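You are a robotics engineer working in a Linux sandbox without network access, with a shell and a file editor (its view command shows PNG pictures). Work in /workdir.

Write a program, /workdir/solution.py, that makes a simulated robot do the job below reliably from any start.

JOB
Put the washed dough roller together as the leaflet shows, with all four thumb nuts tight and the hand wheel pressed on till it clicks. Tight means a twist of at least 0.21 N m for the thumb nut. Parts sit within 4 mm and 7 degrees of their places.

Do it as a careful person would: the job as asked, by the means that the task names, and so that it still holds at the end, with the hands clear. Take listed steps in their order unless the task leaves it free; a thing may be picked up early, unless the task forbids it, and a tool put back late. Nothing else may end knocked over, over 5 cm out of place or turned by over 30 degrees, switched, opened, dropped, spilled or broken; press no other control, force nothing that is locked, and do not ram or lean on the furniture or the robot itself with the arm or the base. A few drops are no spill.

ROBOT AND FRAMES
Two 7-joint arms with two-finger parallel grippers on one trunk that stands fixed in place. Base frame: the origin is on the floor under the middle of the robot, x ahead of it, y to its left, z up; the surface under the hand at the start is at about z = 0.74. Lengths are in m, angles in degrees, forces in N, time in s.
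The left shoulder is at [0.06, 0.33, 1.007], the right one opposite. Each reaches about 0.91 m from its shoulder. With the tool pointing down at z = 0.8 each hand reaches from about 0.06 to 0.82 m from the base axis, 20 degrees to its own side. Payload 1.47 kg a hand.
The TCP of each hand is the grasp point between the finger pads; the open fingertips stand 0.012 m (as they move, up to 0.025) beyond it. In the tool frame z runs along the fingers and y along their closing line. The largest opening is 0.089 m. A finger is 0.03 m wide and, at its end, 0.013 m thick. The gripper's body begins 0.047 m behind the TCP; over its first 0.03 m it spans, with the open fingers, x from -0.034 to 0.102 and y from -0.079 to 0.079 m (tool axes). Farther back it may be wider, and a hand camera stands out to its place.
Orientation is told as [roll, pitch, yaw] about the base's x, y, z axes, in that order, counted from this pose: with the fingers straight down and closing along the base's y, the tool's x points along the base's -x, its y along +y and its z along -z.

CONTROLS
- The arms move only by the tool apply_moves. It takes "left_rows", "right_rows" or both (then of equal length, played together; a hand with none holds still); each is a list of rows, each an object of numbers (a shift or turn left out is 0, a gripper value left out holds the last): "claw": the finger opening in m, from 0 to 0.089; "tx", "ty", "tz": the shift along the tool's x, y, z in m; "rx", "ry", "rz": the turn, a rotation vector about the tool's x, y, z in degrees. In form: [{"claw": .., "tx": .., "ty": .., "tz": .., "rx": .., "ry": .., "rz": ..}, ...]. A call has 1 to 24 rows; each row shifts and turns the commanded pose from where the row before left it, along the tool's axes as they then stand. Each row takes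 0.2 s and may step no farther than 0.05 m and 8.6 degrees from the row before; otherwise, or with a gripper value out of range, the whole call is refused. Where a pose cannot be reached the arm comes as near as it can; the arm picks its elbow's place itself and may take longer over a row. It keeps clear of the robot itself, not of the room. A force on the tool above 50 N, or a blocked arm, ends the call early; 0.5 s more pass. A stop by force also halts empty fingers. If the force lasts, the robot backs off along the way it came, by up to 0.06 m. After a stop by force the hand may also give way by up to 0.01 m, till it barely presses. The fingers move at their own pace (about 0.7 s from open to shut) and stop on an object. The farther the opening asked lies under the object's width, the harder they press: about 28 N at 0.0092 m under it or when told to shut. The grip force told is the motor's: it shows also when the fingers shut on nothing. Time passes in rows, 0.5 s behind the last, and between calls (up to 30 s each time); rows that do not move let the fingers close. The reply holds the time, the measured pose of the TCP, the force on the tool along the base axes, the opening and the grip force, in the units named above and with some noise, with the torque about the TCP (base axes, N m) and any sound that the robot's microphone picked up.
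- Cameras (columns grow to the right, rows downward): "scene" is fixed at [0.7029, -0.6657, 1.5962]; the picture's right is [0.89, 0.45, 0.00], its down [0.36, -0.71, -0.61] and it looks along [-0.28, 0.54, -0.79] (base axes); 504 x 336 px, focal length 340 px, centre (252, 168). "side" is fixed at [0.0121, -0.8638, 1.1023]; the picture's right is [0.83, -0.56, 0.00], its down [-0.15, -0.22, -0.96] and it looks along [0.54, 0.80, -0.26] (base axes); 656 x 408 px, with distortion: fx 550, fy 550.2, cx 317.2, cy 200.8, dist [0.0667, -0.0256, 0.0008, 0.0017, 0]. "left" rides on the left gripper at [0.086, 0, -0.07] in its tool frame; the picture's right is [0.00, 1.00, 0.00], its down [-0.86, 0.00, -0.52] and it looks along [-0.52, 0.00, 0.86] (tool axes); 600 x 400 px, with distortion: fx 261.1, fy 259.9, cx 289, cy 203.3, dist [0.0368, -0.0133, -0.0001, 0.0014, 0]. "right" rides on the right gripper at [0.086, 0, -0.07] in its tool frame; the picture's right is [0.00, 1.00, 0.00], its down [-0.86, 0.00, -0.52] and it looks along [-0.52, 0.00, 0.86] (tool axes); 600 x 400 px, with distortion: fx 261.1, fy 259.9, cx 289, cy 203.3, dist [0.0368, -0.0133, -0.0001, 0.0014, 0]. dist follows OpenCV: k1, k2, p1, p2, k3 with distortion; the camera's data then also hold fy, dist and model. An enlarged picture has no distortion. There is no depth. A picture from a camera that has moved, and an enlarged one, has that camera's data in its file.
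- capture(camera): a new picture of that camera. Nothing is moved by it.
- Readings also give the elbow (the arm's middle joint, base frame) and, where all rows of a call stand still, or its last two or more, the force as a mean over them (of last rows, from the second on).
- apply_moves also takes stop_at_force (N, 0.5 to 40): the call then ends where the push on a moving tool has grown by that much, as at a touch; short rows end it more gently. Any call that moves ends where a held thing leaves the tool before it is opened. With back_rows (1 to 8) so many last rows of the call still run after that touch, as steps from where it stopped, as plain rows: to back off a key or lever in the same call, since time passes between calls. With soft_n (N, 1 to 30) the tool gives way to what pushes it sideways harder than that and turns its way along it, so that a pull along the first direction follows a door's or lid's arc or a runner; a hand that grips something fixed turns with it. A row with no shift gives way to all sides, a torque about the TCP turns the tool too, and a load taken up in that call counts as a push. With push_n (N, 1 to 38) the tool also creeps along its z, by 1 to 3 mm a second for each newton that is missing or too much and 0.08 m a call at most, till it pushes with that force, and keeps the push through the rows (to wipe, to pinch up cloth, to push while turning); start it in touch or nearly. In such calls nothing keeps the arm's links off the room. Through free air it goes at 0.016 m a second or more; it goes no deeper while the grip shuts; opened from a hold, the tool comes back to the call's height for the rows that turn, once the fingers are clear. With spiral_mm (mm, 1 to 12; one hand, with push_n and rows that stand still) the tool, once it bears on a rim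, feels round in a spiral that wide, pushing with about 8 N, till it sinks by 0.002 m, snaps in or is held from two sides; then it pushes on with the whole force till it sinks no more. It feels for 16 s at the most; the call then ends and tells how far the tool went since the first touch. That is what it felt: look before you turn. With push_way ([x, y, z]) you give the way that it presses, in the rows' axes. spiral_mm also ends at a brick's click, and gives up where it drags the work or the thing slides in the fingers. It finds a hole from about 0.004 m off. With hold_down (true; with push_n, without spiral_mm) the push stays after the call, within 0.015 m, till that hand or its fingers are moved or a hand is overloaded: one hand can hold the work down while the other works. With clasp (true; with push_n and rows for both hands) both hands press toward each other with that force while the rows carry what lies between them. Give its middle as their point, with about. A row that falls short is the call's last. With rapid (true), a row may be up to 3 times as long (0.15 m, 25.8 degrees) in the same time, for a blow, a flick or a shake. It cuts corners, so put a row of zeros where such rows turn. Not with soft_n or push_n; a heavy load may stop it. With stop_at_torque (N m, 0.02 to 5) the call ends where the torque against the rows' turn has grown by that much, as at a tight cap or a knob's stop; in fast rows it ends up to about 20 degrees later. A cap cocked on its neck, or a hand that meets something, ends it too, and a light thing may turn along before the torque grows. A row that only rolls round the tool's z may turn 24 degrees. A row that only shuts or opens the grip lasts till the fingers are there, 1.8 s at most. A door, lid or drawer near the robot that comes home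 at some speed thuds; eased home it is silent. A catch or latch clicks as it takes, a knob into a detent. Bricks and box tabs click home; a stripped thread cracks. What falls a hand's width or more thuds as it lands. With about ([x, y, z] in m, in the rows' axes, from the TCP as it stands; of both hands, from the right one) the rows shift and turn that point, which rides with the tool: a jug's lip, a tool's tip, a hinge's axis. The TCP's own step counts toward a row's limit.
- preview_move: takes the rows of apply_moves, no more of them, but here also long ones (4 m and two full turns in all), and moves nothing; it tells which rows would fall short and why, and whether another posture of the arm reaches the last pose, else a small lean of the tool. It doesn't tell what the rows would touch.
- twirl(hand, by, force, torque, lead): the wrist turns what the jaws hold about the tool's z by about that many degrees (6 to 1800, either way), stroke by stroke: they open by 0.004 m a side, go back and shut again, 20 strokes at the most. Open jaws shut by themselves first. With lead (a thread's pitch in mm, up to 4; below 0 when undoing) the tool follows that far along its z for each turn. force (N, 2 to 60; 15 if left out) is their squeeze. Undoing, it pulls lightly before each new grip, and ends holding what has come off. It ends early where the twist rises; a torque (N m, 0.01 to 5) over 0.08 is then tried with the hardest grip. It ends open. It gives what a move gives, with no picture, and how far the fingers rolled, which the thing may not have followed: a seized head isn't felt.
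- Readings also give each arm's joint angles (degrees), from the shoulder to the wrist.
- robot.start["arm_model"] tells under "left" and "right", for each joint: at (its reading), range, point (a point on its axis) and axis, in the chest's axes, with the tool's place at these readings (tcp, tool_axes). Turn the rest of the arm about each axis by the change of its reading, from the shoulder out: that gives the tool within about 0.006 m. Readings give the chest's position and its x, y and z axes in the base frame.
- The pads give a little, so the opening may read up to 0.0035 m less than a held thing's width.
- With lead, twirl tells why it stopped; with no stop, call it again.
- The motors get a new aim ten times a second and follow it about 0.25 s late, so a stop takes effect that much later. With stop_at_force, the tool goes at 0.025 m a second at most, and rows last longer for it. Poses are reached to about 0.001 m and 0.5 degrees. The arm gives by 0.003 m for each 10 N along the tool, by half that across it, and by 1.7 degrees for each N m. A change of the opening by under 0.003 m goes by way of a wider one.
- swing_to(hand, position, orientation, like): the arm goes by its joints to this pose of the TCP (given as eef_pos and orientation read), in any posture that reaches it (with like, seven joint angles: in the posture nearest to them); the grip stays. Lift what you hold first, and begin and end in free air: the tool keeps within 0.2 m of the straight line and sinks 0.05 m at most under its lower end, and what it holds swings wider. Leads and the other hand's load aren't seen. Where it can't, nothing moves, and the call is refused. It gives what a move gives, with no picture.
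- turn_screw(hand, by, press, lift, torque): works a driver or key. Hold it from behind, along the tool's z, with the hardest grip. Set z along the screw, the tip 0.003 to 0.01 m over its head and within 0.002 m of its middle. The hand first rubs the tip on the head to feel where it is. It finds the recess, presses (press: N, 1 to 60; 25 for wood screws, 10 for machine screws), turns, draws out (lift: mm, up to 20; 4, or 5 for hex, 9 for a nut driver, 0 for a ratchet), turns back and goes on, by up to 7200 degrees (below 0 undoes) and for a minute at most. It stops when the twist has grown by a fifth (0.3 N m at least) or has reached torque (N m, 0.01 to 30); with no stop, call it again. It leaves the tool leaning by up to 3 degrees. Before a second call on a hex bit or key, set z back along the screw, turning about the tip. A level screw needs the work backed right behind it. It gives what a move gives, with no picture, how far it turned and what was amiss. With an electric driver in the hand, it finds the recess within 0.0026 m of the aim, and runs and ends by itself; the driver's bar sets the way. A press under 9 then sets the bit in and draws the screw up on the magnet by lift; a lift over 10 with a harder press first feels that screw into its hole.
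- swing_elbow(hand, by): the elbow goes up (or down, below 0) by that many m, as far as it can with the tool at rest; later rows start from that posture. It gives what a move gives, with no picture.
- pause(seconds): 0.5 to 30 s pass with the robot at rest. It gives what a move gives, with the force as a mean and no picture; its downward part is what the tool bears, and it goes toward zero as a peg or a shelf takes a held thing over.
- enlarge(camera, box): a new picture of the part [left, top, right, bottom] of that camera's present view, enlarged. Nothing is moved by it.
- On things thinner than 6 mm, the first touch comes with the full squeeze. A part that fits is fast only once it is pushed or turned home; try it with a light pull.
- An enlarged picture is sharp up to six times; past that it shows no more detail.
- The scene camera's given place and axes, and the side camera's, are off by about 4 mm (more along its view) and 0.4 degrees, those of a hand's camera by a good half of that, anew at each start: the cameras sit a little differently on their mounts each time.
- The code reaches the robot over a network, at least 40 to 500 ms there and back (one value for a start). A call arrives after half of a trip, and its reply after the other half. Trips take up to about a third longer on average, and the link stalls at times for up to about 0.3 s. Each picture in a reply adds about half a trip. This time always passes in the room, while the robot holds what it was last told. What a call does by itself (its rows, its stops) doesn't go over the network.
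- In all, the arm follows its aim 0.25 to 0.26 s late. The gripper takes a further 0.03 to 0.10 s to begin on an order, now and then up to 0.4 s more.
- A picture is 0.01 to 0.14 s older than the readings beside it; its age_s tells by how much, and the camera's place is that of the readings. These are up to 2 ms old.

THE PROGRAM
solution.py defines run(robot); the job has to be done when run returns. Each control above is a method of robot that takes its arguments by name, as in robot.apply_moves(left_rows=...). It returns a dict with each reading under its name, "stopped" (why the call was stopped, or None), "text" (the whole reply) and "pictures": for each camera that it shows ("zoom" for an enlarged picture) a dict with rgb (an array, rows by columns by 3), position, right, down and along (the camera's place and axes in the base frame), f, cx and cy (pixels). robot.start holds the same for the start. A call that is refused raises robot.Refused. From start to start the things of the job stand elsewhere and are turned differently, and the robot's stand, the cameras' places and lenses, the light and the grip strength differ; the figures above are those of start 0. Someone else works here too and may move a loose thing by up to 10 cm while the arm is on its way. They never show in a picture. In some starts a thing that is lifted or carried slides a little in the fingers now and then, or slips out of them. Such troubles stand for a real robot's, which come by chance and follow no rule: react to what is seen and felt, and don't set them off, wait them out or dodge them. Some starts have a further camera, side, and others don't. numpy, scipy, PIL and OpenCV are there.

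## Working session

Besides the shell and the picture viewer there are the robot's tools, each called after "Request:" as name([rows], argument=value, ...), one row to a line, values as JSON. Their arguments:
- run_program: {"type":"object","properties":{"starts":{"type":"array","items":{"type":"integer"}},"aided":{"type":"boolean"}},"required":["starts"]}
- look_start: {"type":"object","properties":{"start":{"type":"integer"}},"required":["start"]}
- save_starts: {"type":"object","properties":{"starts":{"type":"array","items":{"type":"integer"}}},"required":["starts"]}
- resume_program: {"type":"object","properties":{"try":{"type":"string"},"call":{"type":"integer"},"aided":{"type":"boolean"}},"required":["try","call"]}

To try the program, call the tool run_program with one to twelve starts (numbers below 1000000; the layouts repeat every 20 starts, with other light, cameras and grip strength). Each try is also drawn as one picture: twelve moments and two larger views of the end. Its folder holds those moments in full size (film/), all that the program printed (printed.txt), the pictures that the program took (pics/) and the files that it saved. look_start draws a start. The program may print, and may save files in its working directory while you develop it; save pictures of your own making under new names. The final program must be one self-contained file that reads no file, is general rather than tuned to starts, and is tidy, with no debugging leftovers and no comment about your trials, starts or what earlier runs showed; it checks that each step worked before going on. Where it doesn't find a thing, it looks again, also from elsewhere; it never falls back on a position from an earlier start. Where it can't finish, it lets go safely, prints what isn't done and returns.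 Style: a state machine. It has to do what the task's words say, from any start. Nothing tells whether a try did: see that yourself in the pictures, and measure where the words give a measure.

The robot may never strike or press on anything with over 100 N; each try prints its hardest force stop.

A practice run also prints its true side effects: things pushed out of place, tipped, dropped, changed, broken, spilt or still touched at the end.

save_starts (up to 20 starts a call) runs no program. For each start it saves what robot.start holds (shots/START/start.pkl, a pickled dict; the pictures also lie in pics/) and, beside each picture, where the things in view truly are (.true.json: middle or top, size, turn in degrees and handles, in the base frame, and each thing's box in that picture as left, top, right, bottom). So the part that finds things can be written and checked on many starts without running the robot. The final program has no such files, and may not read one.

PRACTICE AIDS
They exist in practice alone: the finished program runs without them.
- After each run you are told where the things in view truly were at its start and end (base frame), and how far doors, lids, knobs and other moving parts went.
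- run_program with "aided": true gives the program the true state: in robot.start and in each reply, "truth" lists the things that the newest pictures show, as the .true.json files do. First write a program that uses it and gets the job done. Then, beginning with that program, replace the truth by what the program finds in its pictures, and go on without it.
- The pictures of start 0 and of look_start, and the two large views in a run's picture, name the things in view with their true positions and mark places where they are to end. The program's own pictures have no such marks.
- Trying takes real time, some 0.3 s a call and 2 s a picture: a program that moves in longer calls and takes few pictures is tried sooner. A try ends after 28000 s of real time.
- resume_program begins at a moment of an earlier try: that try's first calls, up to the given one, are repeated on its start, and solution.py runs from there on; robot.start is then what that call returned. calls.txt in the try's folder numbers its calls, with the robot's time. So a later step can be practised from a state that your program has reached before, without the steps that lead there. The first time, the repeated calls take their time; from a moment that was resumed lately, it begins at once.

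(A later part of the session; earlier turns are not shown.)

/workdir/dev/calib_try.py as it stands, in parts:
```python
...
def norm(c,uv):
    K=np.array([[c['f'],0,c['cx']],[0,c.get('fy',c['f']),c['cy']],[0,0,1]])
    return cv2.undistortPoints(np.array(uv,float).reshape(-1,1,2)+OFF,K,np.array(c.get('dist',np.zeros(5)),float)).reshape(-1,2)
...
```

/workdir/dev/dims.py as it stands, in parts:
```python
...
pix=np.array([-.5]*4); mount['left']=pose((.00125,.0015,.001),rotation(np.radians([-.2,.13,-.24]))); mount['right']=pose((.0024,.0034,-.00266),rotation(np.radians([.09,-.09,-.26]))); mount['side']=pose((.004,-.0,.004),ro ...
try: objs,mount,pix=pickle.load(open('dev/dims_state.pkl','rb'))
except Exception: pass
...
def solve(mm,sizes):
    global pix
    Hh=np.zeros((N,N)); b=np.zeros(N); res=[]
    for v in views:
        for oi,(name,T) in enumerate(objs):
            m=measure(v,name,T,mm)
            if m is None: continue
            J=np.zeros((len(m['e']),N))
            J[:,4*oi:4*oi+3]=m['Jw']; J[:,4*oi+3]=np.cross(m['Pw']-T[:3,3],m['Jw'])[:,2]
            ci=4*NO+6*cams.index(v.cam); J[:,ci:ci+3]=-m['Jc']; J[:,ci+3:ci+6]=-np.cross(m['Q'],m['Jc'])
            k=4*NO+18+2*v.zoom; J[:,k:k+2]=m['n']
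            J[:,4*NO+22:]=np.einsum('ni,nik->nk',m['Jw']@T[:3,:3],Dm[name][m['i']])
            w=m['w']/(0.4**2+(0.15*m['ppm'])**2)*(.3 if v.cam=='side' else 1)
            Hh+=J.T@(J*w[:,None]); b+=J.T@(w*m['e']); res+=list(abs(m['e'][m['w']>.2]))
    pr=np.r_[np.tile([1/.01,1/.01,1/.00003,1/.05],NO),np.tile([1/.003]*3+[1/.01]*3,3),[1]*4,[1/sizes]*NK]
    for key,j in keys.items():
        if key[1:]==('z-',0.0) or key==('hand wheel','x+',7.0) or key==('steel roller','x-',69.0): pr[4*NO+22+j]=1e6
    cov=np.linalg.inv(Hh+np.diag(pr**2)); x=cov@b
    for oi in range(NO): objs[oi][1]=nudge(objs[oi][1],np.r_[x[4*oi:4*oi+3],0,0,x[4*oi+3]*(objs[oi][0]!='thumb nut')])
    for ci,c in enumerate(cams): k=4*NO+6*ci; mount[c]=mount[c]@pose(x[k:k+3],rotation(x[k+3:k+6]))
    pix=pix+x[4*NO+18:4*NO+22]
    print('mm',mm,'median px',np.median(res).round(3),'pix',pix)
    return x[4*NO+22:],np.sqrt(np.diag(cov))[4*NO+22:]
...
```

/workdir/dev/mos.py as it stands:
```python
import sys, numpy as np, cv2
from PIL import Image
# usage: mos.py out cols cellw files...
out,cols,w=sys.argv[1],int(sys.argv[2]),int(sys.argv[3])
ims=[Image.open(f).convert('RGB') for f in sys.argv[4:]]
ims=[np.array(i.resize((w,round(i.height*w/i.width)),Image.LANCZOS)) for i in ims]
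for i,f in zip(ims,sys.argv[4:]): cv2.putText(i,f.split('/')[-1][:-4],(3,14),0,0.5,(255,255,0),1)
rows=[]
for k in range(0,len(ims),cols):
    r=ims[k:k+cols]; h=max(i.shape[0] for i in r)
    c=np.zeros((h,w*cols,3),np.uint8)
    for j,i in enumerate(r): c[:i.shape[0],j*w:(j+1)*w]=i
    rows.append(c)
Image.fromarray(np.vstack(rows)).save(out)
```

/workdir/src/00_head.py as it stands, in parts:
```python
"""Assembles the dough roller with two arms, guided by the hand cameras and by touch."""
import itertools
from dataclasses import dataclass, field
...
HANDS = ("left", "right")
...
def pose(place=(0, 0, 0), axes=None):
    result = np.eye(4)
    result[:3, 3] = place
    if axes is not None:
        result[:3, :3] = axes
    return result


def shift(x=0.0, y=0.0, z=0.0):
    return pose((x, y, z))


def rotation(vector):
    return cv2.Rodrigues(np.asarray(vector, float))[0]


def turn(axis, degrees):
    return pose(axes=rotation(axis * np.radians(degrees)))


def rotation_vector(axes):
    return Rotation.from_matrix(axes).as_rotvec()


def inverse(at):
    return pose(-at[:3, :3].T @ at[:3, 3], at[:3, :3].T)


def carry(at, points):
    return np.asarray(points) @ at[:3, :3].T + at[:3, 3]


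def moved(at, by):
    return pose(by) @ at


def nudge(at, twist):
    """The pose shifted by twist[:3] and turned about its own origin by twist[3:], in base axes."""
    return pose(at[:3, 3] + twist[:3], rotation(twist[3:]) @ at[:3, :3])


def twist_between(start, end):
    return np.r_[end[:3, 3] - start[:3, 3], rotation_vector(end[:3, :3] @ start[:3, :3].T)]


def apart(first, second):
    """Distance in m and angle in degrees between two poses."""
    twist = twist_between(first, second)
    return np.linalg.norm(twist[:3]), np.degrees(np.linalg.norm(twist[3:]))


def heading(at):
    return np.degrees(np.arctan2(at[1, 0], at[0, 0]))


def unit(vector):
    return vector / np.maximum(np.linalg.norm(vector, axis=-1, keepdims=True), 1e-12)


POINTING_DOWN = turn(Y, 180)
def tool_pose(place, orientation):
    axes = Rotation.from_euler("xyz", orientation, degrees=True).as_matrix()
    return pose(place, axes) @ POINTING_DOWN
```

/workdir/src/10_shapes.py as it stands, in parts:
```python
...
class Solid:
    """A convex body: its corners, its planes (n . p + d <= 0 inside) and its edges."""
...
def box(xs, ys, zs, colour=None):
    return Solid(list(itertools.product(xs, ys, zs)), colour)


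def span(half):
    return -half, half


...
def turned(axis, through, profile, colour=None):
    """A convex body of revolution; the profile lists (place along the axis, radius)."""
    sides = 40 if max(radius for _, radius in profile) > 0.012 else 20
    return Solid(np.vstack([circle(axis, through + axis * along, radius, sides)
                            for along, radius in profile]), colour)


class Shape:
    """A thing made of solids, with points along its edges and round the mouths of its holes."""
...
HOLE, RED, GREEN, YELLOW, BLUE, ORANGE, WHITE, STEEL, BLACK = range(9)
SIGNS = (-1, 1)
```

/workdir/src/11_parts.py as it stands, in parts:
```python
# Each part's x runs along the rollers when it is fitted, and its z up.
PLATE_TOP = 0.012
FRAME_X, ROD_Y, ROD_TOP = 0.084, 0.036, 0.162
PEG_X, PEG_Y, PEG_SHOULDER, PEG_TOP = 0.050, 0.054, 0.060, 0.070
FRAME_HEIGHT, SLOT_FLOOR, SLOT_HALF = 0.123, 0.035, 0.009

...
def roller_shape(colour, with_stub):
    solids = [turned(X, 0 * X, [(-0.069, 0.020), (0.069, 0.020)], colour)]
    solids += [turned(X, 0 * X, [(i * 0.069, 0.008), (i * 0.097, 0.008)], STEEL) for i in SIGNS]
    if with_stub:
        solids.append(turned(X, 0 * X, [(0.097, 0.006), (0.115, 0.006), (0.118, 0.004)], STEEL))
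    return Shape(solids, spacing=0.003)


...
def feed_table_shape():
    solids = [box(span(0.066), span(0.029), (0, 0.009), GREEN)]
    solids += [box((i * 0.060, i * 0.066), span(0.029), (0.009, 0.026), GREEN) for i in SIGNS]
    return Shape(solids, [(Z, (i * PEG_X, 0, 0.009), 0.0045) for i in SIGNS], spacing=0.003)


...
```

View /workdir/dev/v.png

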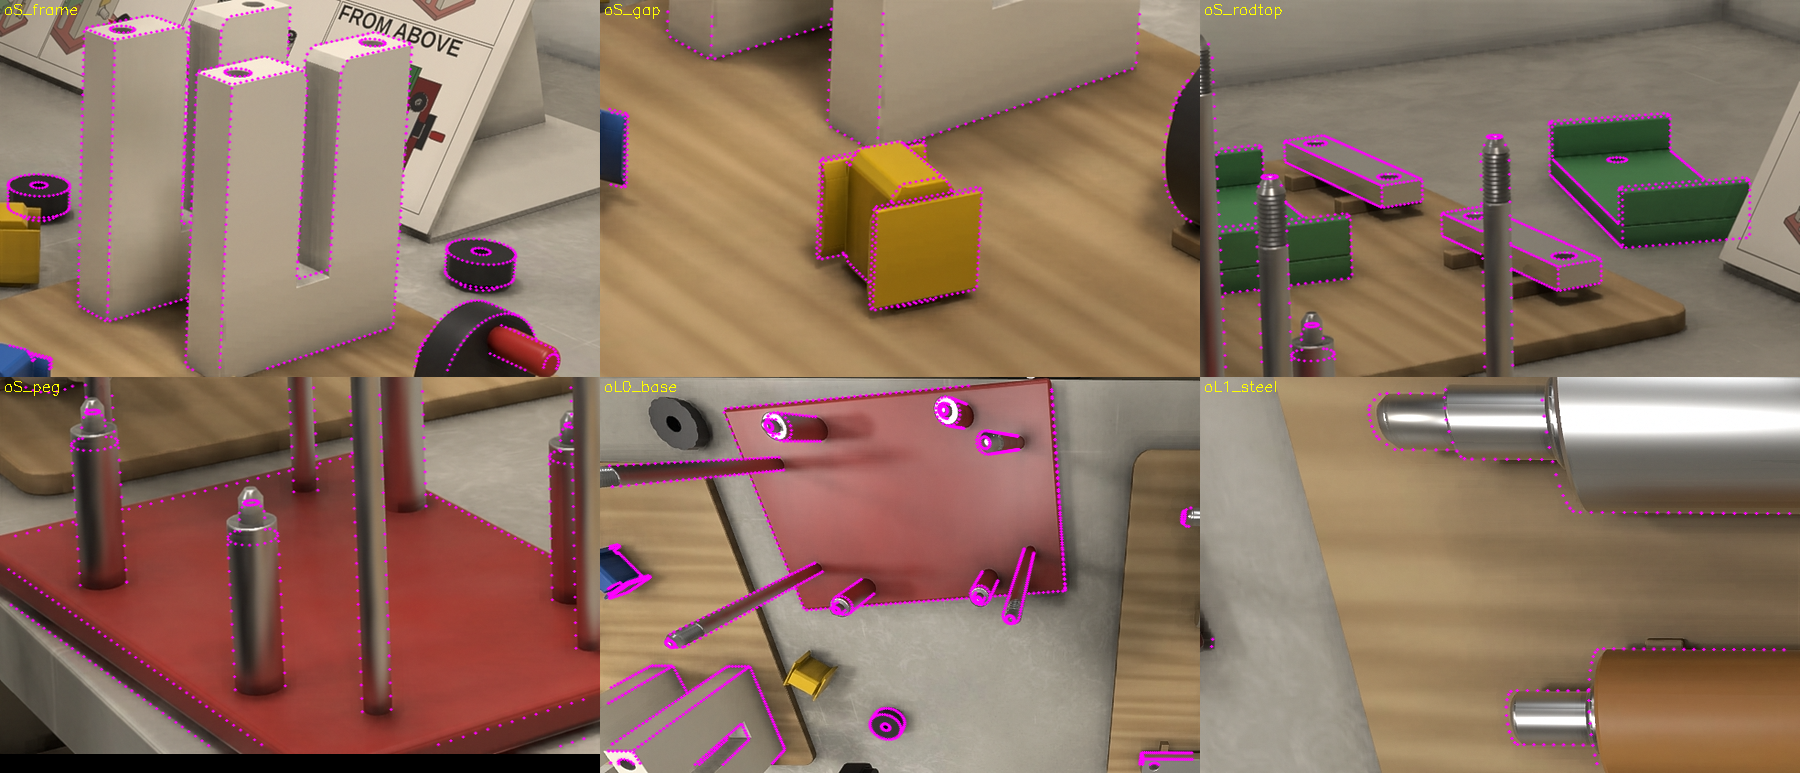

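```bash
cd /workdir; python3 - <<'E'
import pickle
s=open('src/11_parts.py').read()
s=s.replace("PLATE_TOP = 0.012","PLATE_TOP = 0.010").replace("ROD_TOP = 0.084","ROD_TOP = 0.085").replace("0.054, 0.060, 0.070","0.054, 0.064, 0.074").replace("0.123, 0.035, 0.009","0.123, 0.032, 0.009").replace("(-0.069, 0.020), (0.069, 0.020)","(-0.0685, 0.020), (0.0685, 0.020)").replace("(i * 0.069, 0.008)","(i * 0.0685, 0.008)")
open('src/11_parts.py','w').write(s)
o,m,p=pickle.load(open('dev/dims_state.pkl','rb'))
o[1][1][1,3]=.2598; o[0][1][2,3]=.74
pickle.dump((o,m,p),open('dev/dims_state.pkl','wb'))
E
sed -i "s/'x-',69.0/'x-',68.5/" dev/dims.py; python3 dev/dims.py 2,2,2,1.5,1.5,1,1 | tail -16 | sed -E 's/ [xyz][+-]? -?(10.9|25.9|5.4|19.9|5.9|7.9) [-+0-9.]+ \|//g' | grep -E "^(mm|base|left|right|side f|steel|wood|feed)"; cd dev/s7;  python3 ../mos.py ../v.png 3 600 oS_frame.png oS_peg.png oL5_steel.png
```

```text
mm 1.0 median px 0.3 pix [-0.25 -0.58 -0.24 -0.46]
base [378.9 -58.1 739.4] 94.64; steel roller [380.5 258.7 768.6] -89.94; wooden roller [455.6 259.8 768.3] -89.93; side frame [ 560.  -239.9  749.3] -89.99; side frame [ 560.  -309.8  749.3] -90.03; gap block [ 469.2 -374.7  765.1] -102.59; top block [ 424.2 -295.9  761.9] 26.66; top bar [615.1 185.2 760.3] -0.02; top bar [615.2 335.5 760.1] 0.06; feed table [536.9 288.3 748.7] -99.13; feed table [734.4 276.  739.8] 73.28; hand wheel [ 560.7 -404.2  774.7] -89.81; thumb nut [ 575.2 -117.2  740. ] 0.0; thumb nut [ 690.3 -293.8  740.1] 0.0; 
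left [1.03 1.57 0.88] [-0.22  0.17 -0.22]
right [ 2.43  3.38 -2.72] [ 0.08 -0.09 -0.26]
base: peg r cone -0.14 | peg r 3.5 -0.15 | peg r 7.0 -0.08 | peg x +0.02 | peg y +0.04 | rod r cone -0.17 | rod r 4.0 -0.04 | rod x +0.09 | rod y +0.05 | x -43.1 -0.17 | x -46.5 -0.22 | x -81.0 +0.19 | x 110.0 +0.05 | x 53.5 -0.06 | x 56.9 -0.03 | x 89.0 +0.53 | y -32.0 -0.14 | y -47.1 -0.13 | y -50.5 -0.27 | y 40.0 -0.00 | y 57.5 -0.07 | y 60.9 -0.03 | y 70.0 +0.04 | z+ 10.0 +0.39 | z+ 162.0 +0.11 | z+ 64.0 +0.03 | z+ 74.0 -0.07 | z- -0.0 +0.00 | 
feed table: hole at +0.01 | hole r -0.05 | x -60.0 -0.05 | x 66.0 -0.04 | y 29.0 -0.03 | z+ 26.0 -0.59 | z+ 9.0 +0.21 | z- -0.0 +0.00 | 
side frame: chamfer +0.18 | hole at -0.04 | hole r -0.17 | x 10.0 -0.11 | y -9.0 +0.10 | y 48.0 -0.14 | z+ 123.0 -0.42 | z+ 32.0 -0.45 | z- -0.0 +0.00 | 
steel roller: r cone -0.69 | r 20.0 +0.01 | r 6.0 -0.03 | r 8.0 +0.02 | x+ 118.0 -0.69 | x+ 68.5 -0.17 | x+ 97.0 +0.11 | x- 68.5 -0.00 | x- 97.0 -0.00 | 
wooden roller: r 20.0 +0.01 | r 8.0 -0.03 | x 68.5 -0.10 | x 97.0 -0.23 | 
```

View /workdir/dev/v.png

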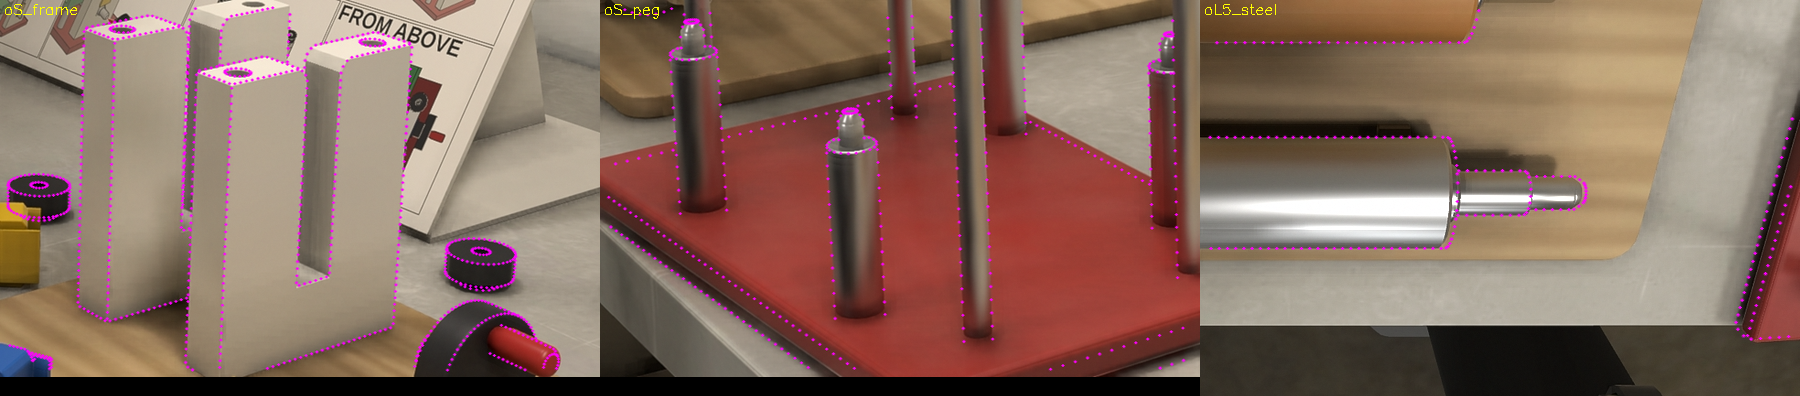

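```bash
cd /workdir; python3 - <<'E'
s=open('src/11_parts.py').read()
s=s.replace("PLATE_TOP = 0.010","PLATE_TOP = 0.012").replace("(-0.0685, 0.020), (0.0685, 0.020)","(-0.068, 0.020), (0.068, 0.020)").replace("(i * 0.0685, 0.008)","(i * 0.068, 0.008)").replace("(0.115, 0.006), (0.118, 0.004)","(0.114, 0.006), (0.1175, 0.0035)").replace("(0.009, 0.026), GREEN","(0.009, 0.0255), GREEN").replace("0.123, 0.032, 0.009","0.1226, 0.032, 0.009")
s+='''def fingertip(opening):
    """How far the fingertips stand beyond the TCP: they swing on an arc."""
    return np.sqrt(0.055 ** 2 - (opening / 2 - 0.009) ** 2) - 0.030


@functools.lru_cache(maxsize=None)
def gripper_shape(opening_mm):
    """The hand in the tool frame; the first two solids are the fingers."""
    pad, tip = opening_mm / 2000, fingertip(opening_mm / 1000)
    solids = [box(span(0.015), (j * pad, j * (pad + 0.013)), (tip - 0.042, tip)) for j in SIGNS]
    for j in SIGNS:
        links = [(pad, tip - 0.042), (pad + 0.016, tip - 0.042), (pad + 0.032, tip - 0.060),
                 (pad + 0.026, tip - 0.070), (0.3 * pad + 0.012, -0.050)]
        solids.append(Solid([(x, j * y, z) for x in span(0.014) for y, z in links]))
    housing = [(i * x, j * 0.052, z) for i in SIGNS for j in SIGNS for x, z in ((0.025, -0.047), (0.039, -0.155))]
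    camera = carry(CAMERA_MOUNT, list(itertools.product(span(0.014), span(0.014), (-0.026, 0.002))))
    solids += [
        Solid(housing), box(span(0.008), span(0.087), (-0.095, -0.045)),
        box((-0.058, -0.030), span(0.018), (-0.123, -0.083)), Solid(camera),
        Solid([(x, y, z + dz) for x, z in ((0.035, -0.125), (0.085, -0.092)) for y in span(0.006) for dz in span(0.006)]),
        turned(Z, 0 * Z, [(-0.155, 0.048), (-0.19, 0.048), (-0.21, 0.075), (-0.31, 0.075)])]
    return Shape(solids, spacing=0.006)


CAMERA_MOUNT = shift(0.0858, 0, -0.07) @ turn(Y, -31.1) @ turn(Z, 90)


'''
open('src/11_parts.py','w').write(s)
s=open('src/00_head.py').read()
s=s.replace("import itertools","import functools\nimport itertools")
open('src/00_head.py','w').write(s)
E
cat > src/20_arm.py <<'E'
# ------------------------------------------------------------------ arms

class Trouble(Exception):
    """A step did not work out; the state machine decides what follows."""


class Dropped(Trouble):
    """The held part has left the fingers."""


def lean_and_yaw(tool):
    """Splits a tool's orientation into a yaw (degrees) and a lean from the vertical (a rotation vector)."""
    axis = np.cross(-Z, tool[:3, 2])
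    lean = unit(axis) * np.arctan2(np.linalg.norm(axis), -tool[2, 2])
    return lean, heading(pose(axes=rotation(-lean)) @ tool @ POINTING_DOWN)


def upright_tool(place, yaw, lean=(0, 0, 0)):
    return pose(place, rotation(lean)) @ turn(Z, yaw) @ POINTING_DOWN


def wrapped(degrees):
    return (degrees + 180) % 360 - 180


class Arm:
    """One arm: where it is, where it can go, and the calls that move it."""

    def __init__(self, robot, side):
        self.robot, self.side = robot, side
        self.sign = 1 if side == "left" else -1
        model = robot.start["arm_model"][side]
        points, tcp, along = np.array(model["point"]), np.array(model["tcp"]), np.array(model["tool_axes"][2])
        self.shoulder = points[1] + robot.start["chest position"]
        self.length = np.linalg.norm(points[3] - points[1]) + np.linalg.norm(points[4] - points[3])
        self.wrist_behind = (tcp - points[5]) @ along
        self.wrist_aside = np.linalg.norm(tcp - points[5] - self.wrist_behind * along)
        self.read(robot.start)
        self.aim = self.now
        self.camera = Camera(self)

    def read(self, reply):
        self.reply = reply
        self.now = tool_pose(reply[self.side + "_eef_pos"], reply[self.side + "_orientation"])
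        self.width = reply[self.side + "_width"]
        self.force = np.array(reply[self.side + "_wrist_force"])
        self.torque = np.array(reply[self.side + "_ft_torque"])
        self.roll = reply[self.side + "_joint angles"][6]

    def bearing(self, tool):
        return np.degrees(np.arctan2(*(tool[:3, 3] - self.shoulder)[1::-1]))

    def roll_for(self, tool):
        """About where the last joint stands at this pose, in degrees from its middle."""
        return self.sign * wrapped(lean_and_yaw(tool)[1] - self.bearing(tool) - 180)

    def slack(self, tool):
        """How much longer the arm is than this pose needs."""
        to_hand = tool[:3, 3] - self.wrist_behind * tool[:3, 2] - self.shoulder
        along = to_hand @ tool[:3, 2]
        stretch = np.hypot(np.linalg.norm(to_hand - along * tool[:3, 2]) - self.wrist_aside, along)
        return min(self.length - stretch, stretch - 0.12)

    def reaches(self, tool):
        return self.slack(tool) > 0.012 and abs(self.roll_for(tool)) < 145

    def between(self, start, goal, step, degrees=8.0):
        """Poses from start to goal, turning the way round that the last joint allows."""
        (lean, yaw), (goal_lean, goal_yaw) = lean_and_yaw(start), lean_and_yaw(goal)
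        roll = self.roll_for(start)
        if apart(start, self.now)[1] < 5:
            roll = self.roll + wrapped(roll - self.roll)
        spin = wrapped(goal_yaw - yaw)
        if abs(spin) > 10:
            spin = self.sign * (self.roll_for(goal) - roll) + self.bearing(goal) - self.bearing(start)
        way = goal[:3, 3] - start[:3, 3]
        angle = np.hypot(spin, np.degrees(np.linalg.norm(goal_lean - lean)))
        count = max(1, int(np.ceil(max(np.linalg.norm(way) / step, angle / degrees))))
        return [upright_tool(start[:3, 3] + share * way, yaw + share * spin, lean + share * (goal_lean - lean))
                for share in np.arange(1, count + 1) / count]

    def play(self, rows, **options):
        """Sends rows; returns why they were stopped, or None."""
        for first in range(0, len(rows), 24):
            self.read(self.robot.apply_moves(**{self.side + "_rows": rows[first:first + 24]}, **options))
            if self.reply["stopped"]:
                break
        return self.reply["stopped"]

    def move(self, *goals, step=0.04, rest=2, claw=None, **options):
        """Goes through the goals in straight lines; returns why it was stopped, or None."""
        rows, last = [], self.aim
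        for goal in goals:
            for target in self.between(last, goal, step):
                change = inverse(last) @ target
                values = np.r_[change[:3, 3], np.degrees(rotation_vector(change[:3, :3]))]
                rows.append(dict(zip(("tx", "ty", "tz", "rx", "ry", "rz"), values.tolist())))
                last = target
        if claw is not None:
            rows[0]["claw"] = claw
        stopped = self.play(rows + [{"tx": 0.0}] * rest, **options)
        distance, angle = apart(last, self.now)
        self.aim = self.now if stopped or distance > 0.004 or angle > 2 else last
        return stopped

    def settle(self, goal, within=0.0006):
        """Corrects the aim until the measured pose is the goal."""
        for _ in range(4):
            distance, angle = apart(self.now, goal)
            if distance < within and angle < 0.4:
                break
            gain = 1.0 if distance > 0.0015 else 0.7
            if self.move(nudge(self.aim, gain * twist_between(self.now, goal))):
                break

    def fingers(self, opening):
        self.play([{"claw": float(opening)}])


E
cat > src/30_camera.py <<'E'
# ------------------------------------------------------------------ cameras

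class Camera:
    """A hand camera, with the corrections that calibration finds for it."""

    def __init__(self, arm):
        self.arm = arm
        self.mount = CAMERA_MOUNT
        self.offsets = []
        self.cast = np.zeros(2)
        self.lens = arm.robot.start["pictures"][arm.side]

    def take(self, box=None):
        robot, side = self.arm.robot, self.arm.side
        if box is None:
            picture = robot.capture(camera=side)["pictures"][side]
        else:
            picture = robot.enlarge(camera=side, box=box)["pictures"]["zoom"]
        return View(self, picture)

E
cat > dev/collect.py <<'E'
import pickle
class View:
    def __init__(s,cam,p): s.p=p
SURVEY={'left':[((.42,.16,1.05),60,(0,-20,0)),((.47,.40,1.05),90,(0,0,0)),((.50,.30,1.03),180,(0,0,0)),((.48,.05,1.03),150,(0,0,0)),((.46,.20,1.03),250,(15,0,0))],
 'right':[((.42,-.10,1.05),-50,(0,-20,0)),((.47,-.32,1.05),-90,(0,0,0)),((.52,-.25,1.03),-180,(0,0,0)),((.46,.05,1.03),-140,(0,0,0)),((.46,-.08,1.03),-250,(-15,0,0))]}
def run(robot):
    arms={h:Arm(robot,h) for h in HANDS}
    park={'left':upright_tool((.26,.38,1.08),100),'right':upright_tool((.26,-.42,1.08),-100)}
    out={'start':robot.start,'views':[]}
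    arms['right'].move(park['right'])
    for h in HANDS:
        a=arms[h]
        for p,yaw,lean in SURVEY[h]:
            g=upright_tool(p,yaw,np.radians(lean)); st=a.move(g)
            d,an=apart(a.now,g)
            if st or d>.003 or abs(wrapped(a.roll-a.roll_for(g)))>25: print(h,p,yaw,st,round(d,4),round(an,1),'roll',a.roll,round(a.roll_for(g)),'slack',round(a.slack(g),3))
            r=robot.capture(camera=h)
            out['views'].append((h,r['pictures'][h],{k:v for k,v in a.reply.items() if k!='pictures'},r.get('truth')))
        a.move(park[h])
    pickle.dump(out,open('survey.pkl','wb'))
E
cat src/00_head.py src/10_shapes.py src/11_parts.py src/20_arm.py src/30_camera.py dev/collect.py > solution.py; python3 -c "
exec(open('solution.py').read())
print(CAMERA_MOUNT.round(3)); print(len(gripper_shape(40).points))
for s in range(20):
    d=pickle.load(open(f'shots/{s}/start.pkl','rb'))
    class R: start=d
    A=[Arm(R,h) for h in HANDS]
    print(s,[(a.roll,round(a.roll_for(a.now))) for a in A],end='; ')
a=A[0];print(a.length,a.wrist_behind,a.wrist_aside)
"
```

```text
[[ 0.    -0.856 -0.517  0.086]
 [ 1.     0.     0.     0.   ]
 [ 0.    -0.517  0.856 -0.07 ]
 [ 0.     0.     0.     1.   ]]
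1846
0 [(-141.7, -141), (-157.4, 178)]; 1 [(-151.9, -152), (-139.1, -167)]; 2 [(-145.3, -166), (-140.3, -154)]; 3 [(-143.5, -144), (-159.2, -178)]; 4 [(-140.5, -142), (-139.0, -164)]; 5 [(-154.6, -159), (135.5, 139)]; 6 [(-153.8, -158), (-141.7, -154)]; 7 [(-140.4, -146), (-135.7, -169)]; 8 [(-157.8, -173), (-150.3, -151)]; 9 [(-153.0, -156), (-139.9, -157)]; 10 [(-148.3, -152), (-138.8, -160)]; 11 [(-143.2, -144), (-137.6, -174)]; 12 [(-153.2, -157), (-138.7, -159)]; 13 [(-155.6, -161), (-139.3, -158)]; 14 [(-153.5, -157), (-138.5, -158)]; 15 [(-152.6, -176), (-139.2, -147)]; 16 [(155.6, 170), (-139.6, -139)]; 17 [(-152.3, -155), (-138.0, -152)]; 18 [(-156.0, -161), (-139.3, -148)]; 19 [(155.7, 170), (-141.0, -140)]; 0.6486895727242563 0.24687176000000002 0.07604142984661365
```

Request:
run_program(starts=[1,5,19], aided=true)

```text
start 1: the program ran to its end; ended at 48 s after 23 calls; force stops 0; side effects: none; picture: runs/008_start1/film.png
truly, at the start (base frame, m): roller base middle [0.49, 0.089, 0.821], turned 12.0 degrees; steel roller middle [0.381, 0.4, 0.769], turned -180.0 degrees; wooden roller middle [0.456, 0.41, 0.769], turned -180.0 degrees; side frame middle [0.56, -0.09, 0.81], turned -90.0 degrees; gap block middle [0.562, -0.348, 0.756], turned -31.0 degrees; top block middle [0.324, -0.01, 0.753], turned 41.0 degrees; top bar middle [0.615, 0.485, 0.761], turned -180.0 degrees; feed table middle [0.535, 0.491, 0.762], turned -90.0 degrees; side frame middle [0.56, -0.16, 0.81], turned -90.0 degrees; gap block middle [0.474, -0.065, 0.765], turned 168.0 degrees; top block middle [0.321, -0.224, 0.753], turned -73.0 degrees; top bar middle [0.615, 0.335, 0.761], turned -180.0 degrees; feed table middle [0.492, 0.27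, 0.762], turned 179.0 degrees; hand wheel middle [0.561, -0.262, 0.775], turned 178.0 degrees; thumb nut middle [0.325, -0.072, 0.747], turned 134.0 degrees; thumb nut middle [0.47, -0.241, 0.756], turned -93.0 degrees
truly, at the end (base frame, m): roller base middle [0.49, 0.089, 0.821], turned 12.0 degrees; steel roller middle [0.381, 0.4, 0.769], turned -180.0 degrees; wooden roller middle [0.456, 0.41, 0.769], turned -180.0 degrees; side frame middle [0.56, -0.09, 0.81], turned -90.0 degrees; gap block middle [0.562, -0.348, 0.756], turned -31.0 degrees; top block middle [0.324, -0.01, 0.753], turned 41.0 degrees; top bar middle [0.615, 0.485, 0.761], turned -180.0 degrees; feed table middle [0.535, 0.491, 0.762], turned -90.0 degrees; side frame middle [0.56, -0.16, 0.81], turned -90.0 degrees; gap block middle [0.474, -0.065, 0.765], turned 168.0 degrees; top block middle [0.321, -0.224, 0.753], turned -73.0 degrees; top bar middle [0.615, 0.335, 0.761], turned -180.0 degrees; feed table middle [0.492, 0.27, 0.762], turned 179.0 degrees; hand wheel middle [0.561, -0.262, 0.775], turned 178.0 degrees; thumb nut middle [0.325, -0.072, 0.747], turned 134.0 degrees; thumb nut middle [0.47, -0.241, 0.756], turned -93.0 degrees
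right (0.42, -0.1, 1.05) -50 None 0.0032 0.4 roll -79.7 -97 slack 0.262
right (0.46, 0.05, 1.03) -140 None 0.0031 0.1 roll 1.4 4 slack 0.102

start 5: the program ran to its end; ended at 49 s after 24 calls; force stops 0; side effects: none; picture: runs/008_start5/film.png
truly, at the start (base frame, m): roller base middle [0.548, 0.062, 0.821], turned 11.0 degrees; steel roller middle [0.431, 0.35, 0.769], turned -180.0 degrees; wooden roller middle [0.506, 0.36, 0.769], turned -180.0 degrees; side frame middle [0.61, -0.14, 0.81], turned -90.0 degrees; gap block middle [0.396, -0.035, 0.756], turned 92.0 degrees; top block middle [0.697, -0.248, 0.754], turned 97.0 degrees; top bar middle [0.665, 0.435, 0.761], turned -180.0 degrees; feed table middle [0.805, 0.417, 0.753], turned -56.0 degrees; side frame middle [0.61, -0.21, 0.81], turned -90.0 degrees; gap block middle [0.505, -0.394, 0.757], turned 169.0 degrees; top block middle [0.678, -0.316, 0.762], turned -49.0 degrees; top bar middle [0.665, 0.285, 0.761], turned -180.0 degrees; feed table middle [0.585, 0.279, 0.762], turned -90.0 degrees; hand wheel middle [0.611, -0.312, 0.775], turned 178.0 degrees; thumb nut middle [0.705, -0.002, 0.747], turned 6.0 degrees; thumb nut middle [0.586, -0.394, 0.747], turned 25.0 degrees
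truly, at the end (base frame, m): roller base middle [0.548, 0.062, 0.821], turned 11.0 degrees; steel roller middle [0.431, 0.35, 0.769], turned -180.0 degrees; wooden roller middle [0.506, 0.36, 0.769], turned -180.0 degrees; side frame middle [0.61, -0.14, 0.81], turned -90.0 degrees; gap block middle [0.396, -0.035, 0.756], turned 92.0 degrees; top block middle [0.697, -0.248, 0.754], turned 97.0 degrees; top bar middle [0.665, 0.435, 0.761], turned -180.0 degrees; feed table middle [0.805, 0.417, 0.753], turned -56.0 degrees; side frame middle [0.61, -0.21, 0.81], turned -90.0 degrees; gap block middle [0.505, -0.394, 0.757], turned 169.0 degrees; top block middle [0.678, -0.316, 0.762], turned -49.0 degrees; top bar middle [0.665, 0.285, 0.761], turned -180.0 degrees; feed table middle [0.585, 0.279, 0.762], turned -90.0 degrees; hand wheel middle [0.611, -0.312, 0.775], turned 178.0 degrees; thumb nut middle [0.705, -0.002, 0.747], turned 6.0 degrees; thumb nut middle [0.586, -0.394, 0.747], turned 25.0 degrees
right (0.42, -0.1, 1.05) -50 None 0.0032 0.1 roll -79.2 -97 slack 0.262

start 19: the program ran to its end; ended at 58 s after 24 calls; force stops 0; side effects: none; picture: runs/008_start19/film.png
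truly, at the start (base frame, m): roller base middle [0.431, 0.146, 0.821], turned 87.0 degrees; steel roller middle [0.282, 0.471, 0.769], turned 178.0 degrees; wooden roller middle [0.357, 0.478, 0.769], turned 178.0 degrees; side frame middle [0.46, -0.04, 0.81], turned -90.0 degrees; gap block middle [0.34, -0.076, 0.765], turned -24.0 degrees; top block middle [0.546, -0.25, 0.754], turned -66.0 degrees; top bar middle [0.52, 0.546, 0.761], turned 178.0 degrees; feed table middle [0.44, 0.556, 0.762], turned -92.0 degrees; side frame middle [0.46, -0.11, 0.81], turned -90.0 degrees; gap block middle [0.309, -0.018, 0.765], turned -4.0 degrees; top block middle [0.23, -0.058, 0.754], turned 52.0 degrees; top bar middle [0.513, 0.396, 0.761], turned 178.0 degrees; feed table middle [0.433, 0.394, 0.762], turned -92.0 degrees; hand wheel middle [0.46, -0.212, 0.775], turned 178.0 degrees; thumb nut middle [0.443, -0.283, 0.752], turned -110.0 degrees; thumb nut middle [0.387, -0.268, 0.756], turned 1.0 degrees
truly, at the end (base frame, m): roller base middle [0.431, 0.146, 0.821], turned 87.0 degrees; steel roller middle [0.282, 0.471, 0.769], turned 178.0 degrees; wooden roller middle [0.357, 0.478, 0.769], turned 178.0 degrees; side frame middle [0.46, -0.04, 0.81], turned -90.0 degrees; gap block middle [0.34, -0.076, 0.765], turned -24.0 degrees; top block middle [0.546, -0.25, 0.754], turned -66.0 degrees; top bar middle [0.52, 0.546, 0.761], turned 178.0 degrees; feed table middle [0.44, 0.556, 0.762], turned -92.0 degrees; side frame middle [0.46, -0.11, 0.81], turned -90.0 degrees; gap block middle [0.309, -0.018, 0.765], turned -4.0 degrees; top block middle [0.23, -0.058, 0.754], turned 52.0 degrees; top bar middle [0.513, 0.396, 0.761], turned 178.0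 degrees; feed table middle [0.433, 0.394, 0.762], turned -92.0 degrees; hand wheel middle [0.46, -0.212, 0.775], turned 178.0 degrees; thumb nut middle [0.443, -0.283, 0.752], turned -110.0 degrees; thumb nut middle [0.387, -0.268, 0.756], turned 1.0 degrees
left (0.47, 0.4, 1.05) 90 None 0.0032 0.4 roll -97.5 -100 slack 0.202
left (0.48, 0.05, 1.03) 150 None 0.003 0.2 roll 5.1 4 slack 0.142
right (0.42, -0.1, 1.05) -50 None 0.0052 0.3 roll -92.9 -97 slack 0.262
right (0.47, -0.32, 1.05) -90 None 0.0052 0.3 roll -87.3 -89 slack 0.206
right (0.46, 0.05, 1.03) -140 None 0.0053 0.4 roll 8.2 4 slack 0.102
right (0.46, -0.08, 1.03) -250 None 0.0044 0.3 roll 110.6 102 slack 0.137
```

```bash
cd /workdir; python3 - <<'E'
s=open('src/20_arm.py').read()
s=s.replace("        self.aim = self.now\n","").replace("rows, last = [], self.aim","rows, last = [], self.now")
s=s.replace('''        stopped = self.play(rows + [{"tx": 0.0}] * rest, **options)
        distance, angle = apart(last, self.now)
        self.aim = self.now if stopped or distance > 0.004 or angle > 2 else last
        return stopped
''','''        return self.play(rows + [{"tx": 0.0}] * rest, **options)
''').replace("nudge(self.aim, gain","nudge(self.now, gain")
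open('src/20_arm.py','w').write(s)
import pickle,numpy as np
from PIL import Image
d=pickle.load(open('runs/008_start5/survey.pkl','rb'))
ims=[v[1]['rgb'] for v in d['views']]; ims+=[d['start']['pictures'][h]['rgb'] for h in('left','right')]
Image.fromarray(np.vstack([np.hstack(ims[i:i+4]) for i in (0,4,8)])).resize((1800,900),Image.LANCZOS).save('dev/v.png')
E
```

```text
(no output)
```

View /workdir/dev/v.png

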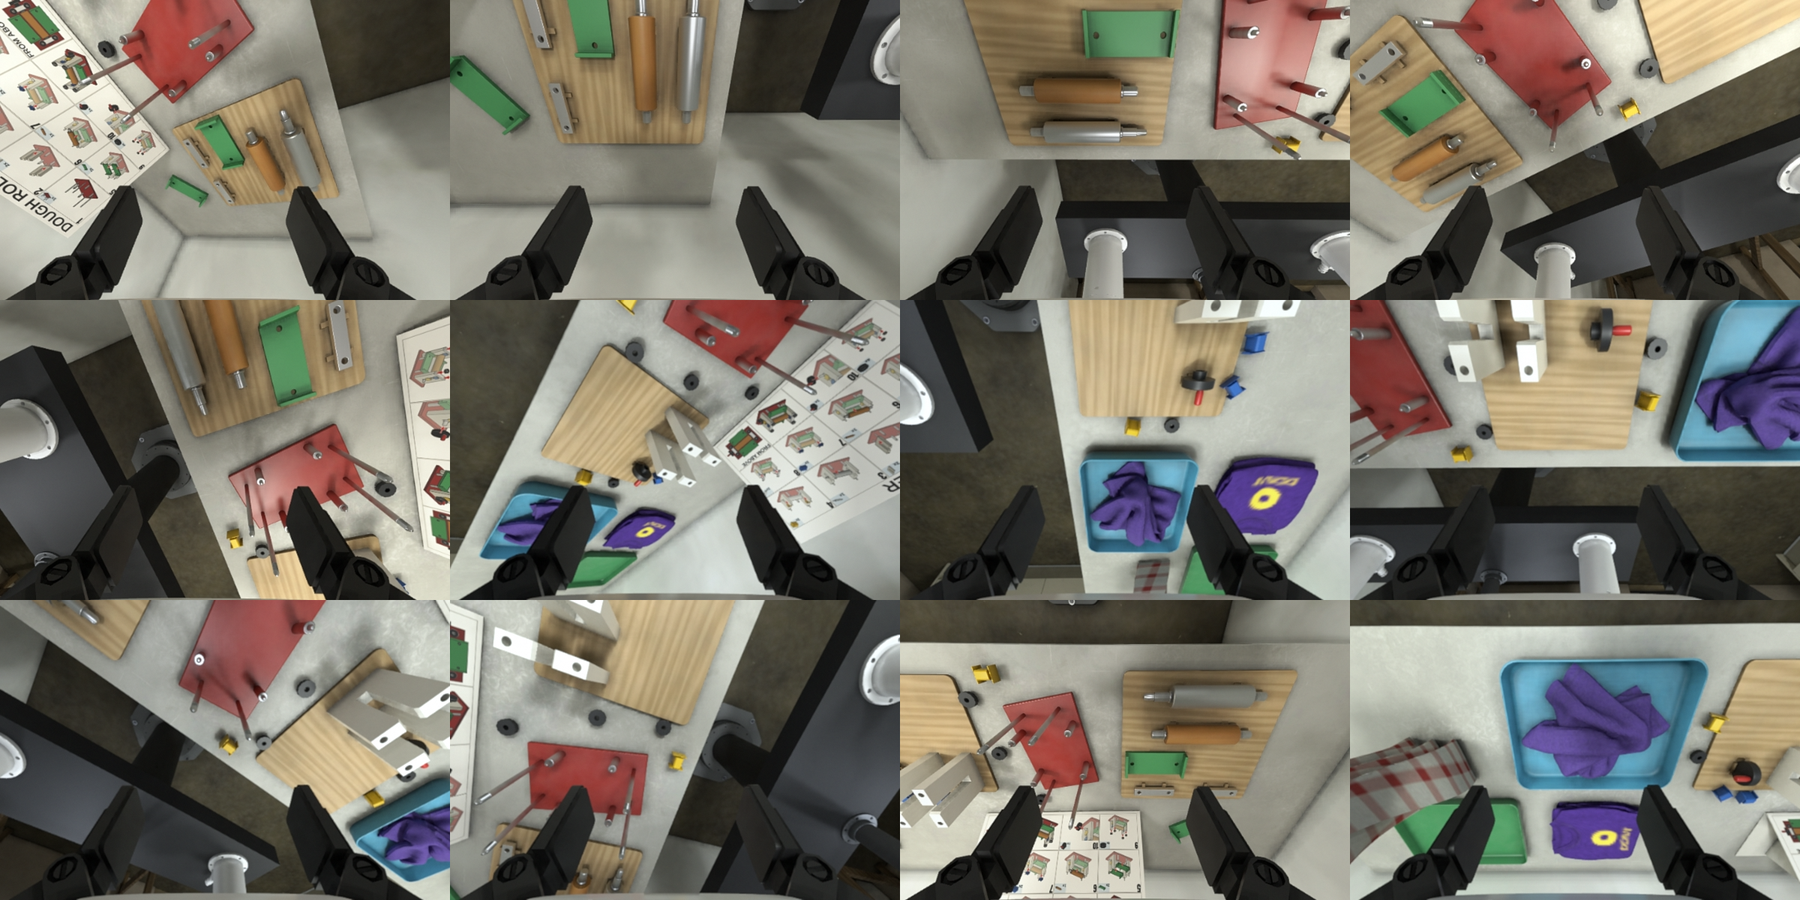

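```bash
cd /workdir; cat >> src/30_camera.py <<'E'

def looking_at(point, yaw, distance, tilt=0.0):
    """The tool pose whose camera has the point in the middle of the view that the fingers leave free.

    At tilt 0 the tool is upright; a positive tilt makes the camera look more level.
    """
    eye = upright_tool(0 * Z, yaw) @ turn(Y, -tilt) @ CAMERA_MOUNT
    way = eye[:3, :3] @ rotation(X * np.radians(15)) @ Z
    return pose(point - distance * way, eye[:3, :3]) @ inverse(CAMERA_MOUNT)


E
cat > dev/collect.py <<'E'
import pickle
class View:
    def __init__(s,cam,p): s.p=p
def run(robot):
    arms={h:Arm(robot,h) for h in HANDS}
    base=np.array([t for t in robot.start['truth'] if t['name']=='roller base'][0]['centre']) if isinstance(robot.start['truth'],list) else np.array([t for t in robot.start['truth']['things'] if t['name']=='roller base'][0]['centre'])
    base[2]=.74
    park={h:upright_tool((.26,np.clip(base[1]+arms[h].sign*.38,-.5,.52),1.08),100*arms[h].sign) for h in HANDS}
    out={'start':robot.start,'views':[]}
    arms['right'].move(park['right'])
    for h in HANDS:
        a=arms[h]; s=a.sign
        for p,yaw,tilt in [((.5,base[1]+s*.32,.74),90,-10),((.52,base[1]+s*.28,.74),190,-10),((.5,base[1],.74),270,0),(base,150,5),(base+(.08,0,0),30,15)]:
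            g=looking_at(np.array(p),s*yaw,.40,tilt)
            if not a.reaches(g): print('unreachable',h,yaw,round(a.slack(g),3),round(a.roll_for(g)))
            st=a.move(g)
            d,an=apart(a.now,g)
            if st or d>.004: print(h,p,yaw,st,round(d,4),round(an,1),'roll',a.roll,round(a.roll_for(g)),'slack',round(a.slack(g),3))
            r=robot.capture(camera=h)
            out['views'].append((h,r['pictures'][h],{k:v for k,v in a.reply.items() if k!='pictures'},r.get('truth')))
        if h=='left': a.move(park[h])
    pickle.dump(out,open('survey.pkl','wb'))
E
cat src/00_head.py src/10_shapes.py src/11_parts.py src/20_arm.py src/30_camera.py dev/collect.py > solution.py; python3 -c "
exec(open('solution.py').read())
d=pickle.load(open('runs/008_start5/survey.pkl','rb'))
print(type(d['start']['truth']))
class R: start=d['start']
for base in (np.array([.576,-.01,.74]),np.array([.383,.183,.74]),np.array([.528,.113,.74]),np.array([.379,-.058,.74])):
 for h in HANDS:
  a=Arm(R,h); s=a.sign
  print([(*g[:3,3].round(2).tolist(),round(float(a.slack(g)),2),round(a.roll_for(g))) for g in [looking_at(np.array(p),s*yaw,.4,tilt) for p,yaw,tilt in [((.5,base[1]+s*.32,.74),90,-10),((.52,base[1]+s*.28,.74),190,-10),((.5,base[1],.74),270,0),(base,150,5),(base+(.08,0,0),30,15)]]])
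"
```

```text
<class 'list'>
[(0.5, 0.34, 1.05, 0.18, -91), (0.49, 0.26, 1.05, 0.23, 19), (0.5, 0.02, 1.05, 0.1, 126), (0.62, -0.04, 1.05, -0.03, 3), (0.56, -0.06, 1.04, 0.05, -112)]
[(0.5, -0.36, 1.05, 0.18, -94), (0.49, -0.28, 1.05, 0.23, 16), (0.5, -0.04, 1.05, 0.11, 124), (0.62, 0.02, 1.05, -0.03, 2), (0.56, 0.04, 1.04, 0.06, -114)]
[(0.5, 0.53, 1.05, 0.13, -115), (0.49, 0.46, 1.05, 0.22, -7), (0.5, 0.21, 1.05, 0.17, 105), (0.43, 0.16, 1.05, 0.19, -5), (0.37, 0.13, 1.04, 0.26, -117)]
[(0.5, -0.17, 1.05, 0.17, -70), (0.49, -0.09, 1.05, 0.17, 39), (0.5, 0.16, 1.05, -0.0, 138), (0.43, 0.21, 1.05, -0.02, 26), (0.37, 0.24, 1.04, 0.01, -89)]
[(0.5, 0.46, 1.05, 0.15, -107), (0.49, 0.39, 1.05, 0.23, 2), (0.5, 0.14, 1.05, 0.15, 114), (0.57, 0.09, 1.05, 0.06, -5), (0.52, 0.06, 1.04, 0.15, -119)]
[(0.5, -0.24, 1.05, 0.18, -78), (0.49, -0.16, 1.05, 0.2, 31), (0.5, 0.09, 1.05, 0.04, 134), (0.57, 0.14, 1.05, -0.06, 12), (0.52, 0.17, 1.04, 0.0, -103)]
[(0.5, 0.29, 1.05, 0.18, -85), (0.49, 0.22, 1.05, 0.22, 25), (0.5, -0.03, 1.05, 0.07, 130), (0.42, -0.08, 1.05, 0.07, 19), (0.37, -0.11, 1.04, 0.12, -95)]
[(0.5, -0.41, 1.05, 0.17, -100), (0.49, -0.33, 1.05, 0.23, 10), (0.5, -0.08, 1.05, 0.13, 119), (0.42, -0.03, 1.05, 0.14, 9), (0.37, -0.01, 1.04, 0.2, -103)]
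```

```bash
cd /workdir; python3 - <<'E'
s=open('src/20_arm.py').read()
s=s.replace('''    def between(self''','''    def pulled_in(self, tool, slack=0.02):
        """The pose, drawn level toward the shoulder as far as it takes to reach it."""
        way = unit((self.shoulder - tool[:3, 3]) * (1, 1, 0))
        for _ in range(30):
            if self.slack(tool) < slack:
                tool = moved(tool, 0.01 * way)
        return tool

    def between(self''')
open('src/20_arm.py','w').write(s)
s=open('dev/collect.py').read()
s=s.replace("g=looking_at(np.array(p),s*yaw,.40,tilt)","g=a.pulled_in(looking_at(np.array(p),s*yaw,.40,tilt))")
open('dev/collect.py','w').write(s)
E
cat src/00_head.py src/10_shapes.py src/11_parts.py src/20_arm.py src/30_camera.py dev/collect.py > solution.py
```

```text
(no output)
```

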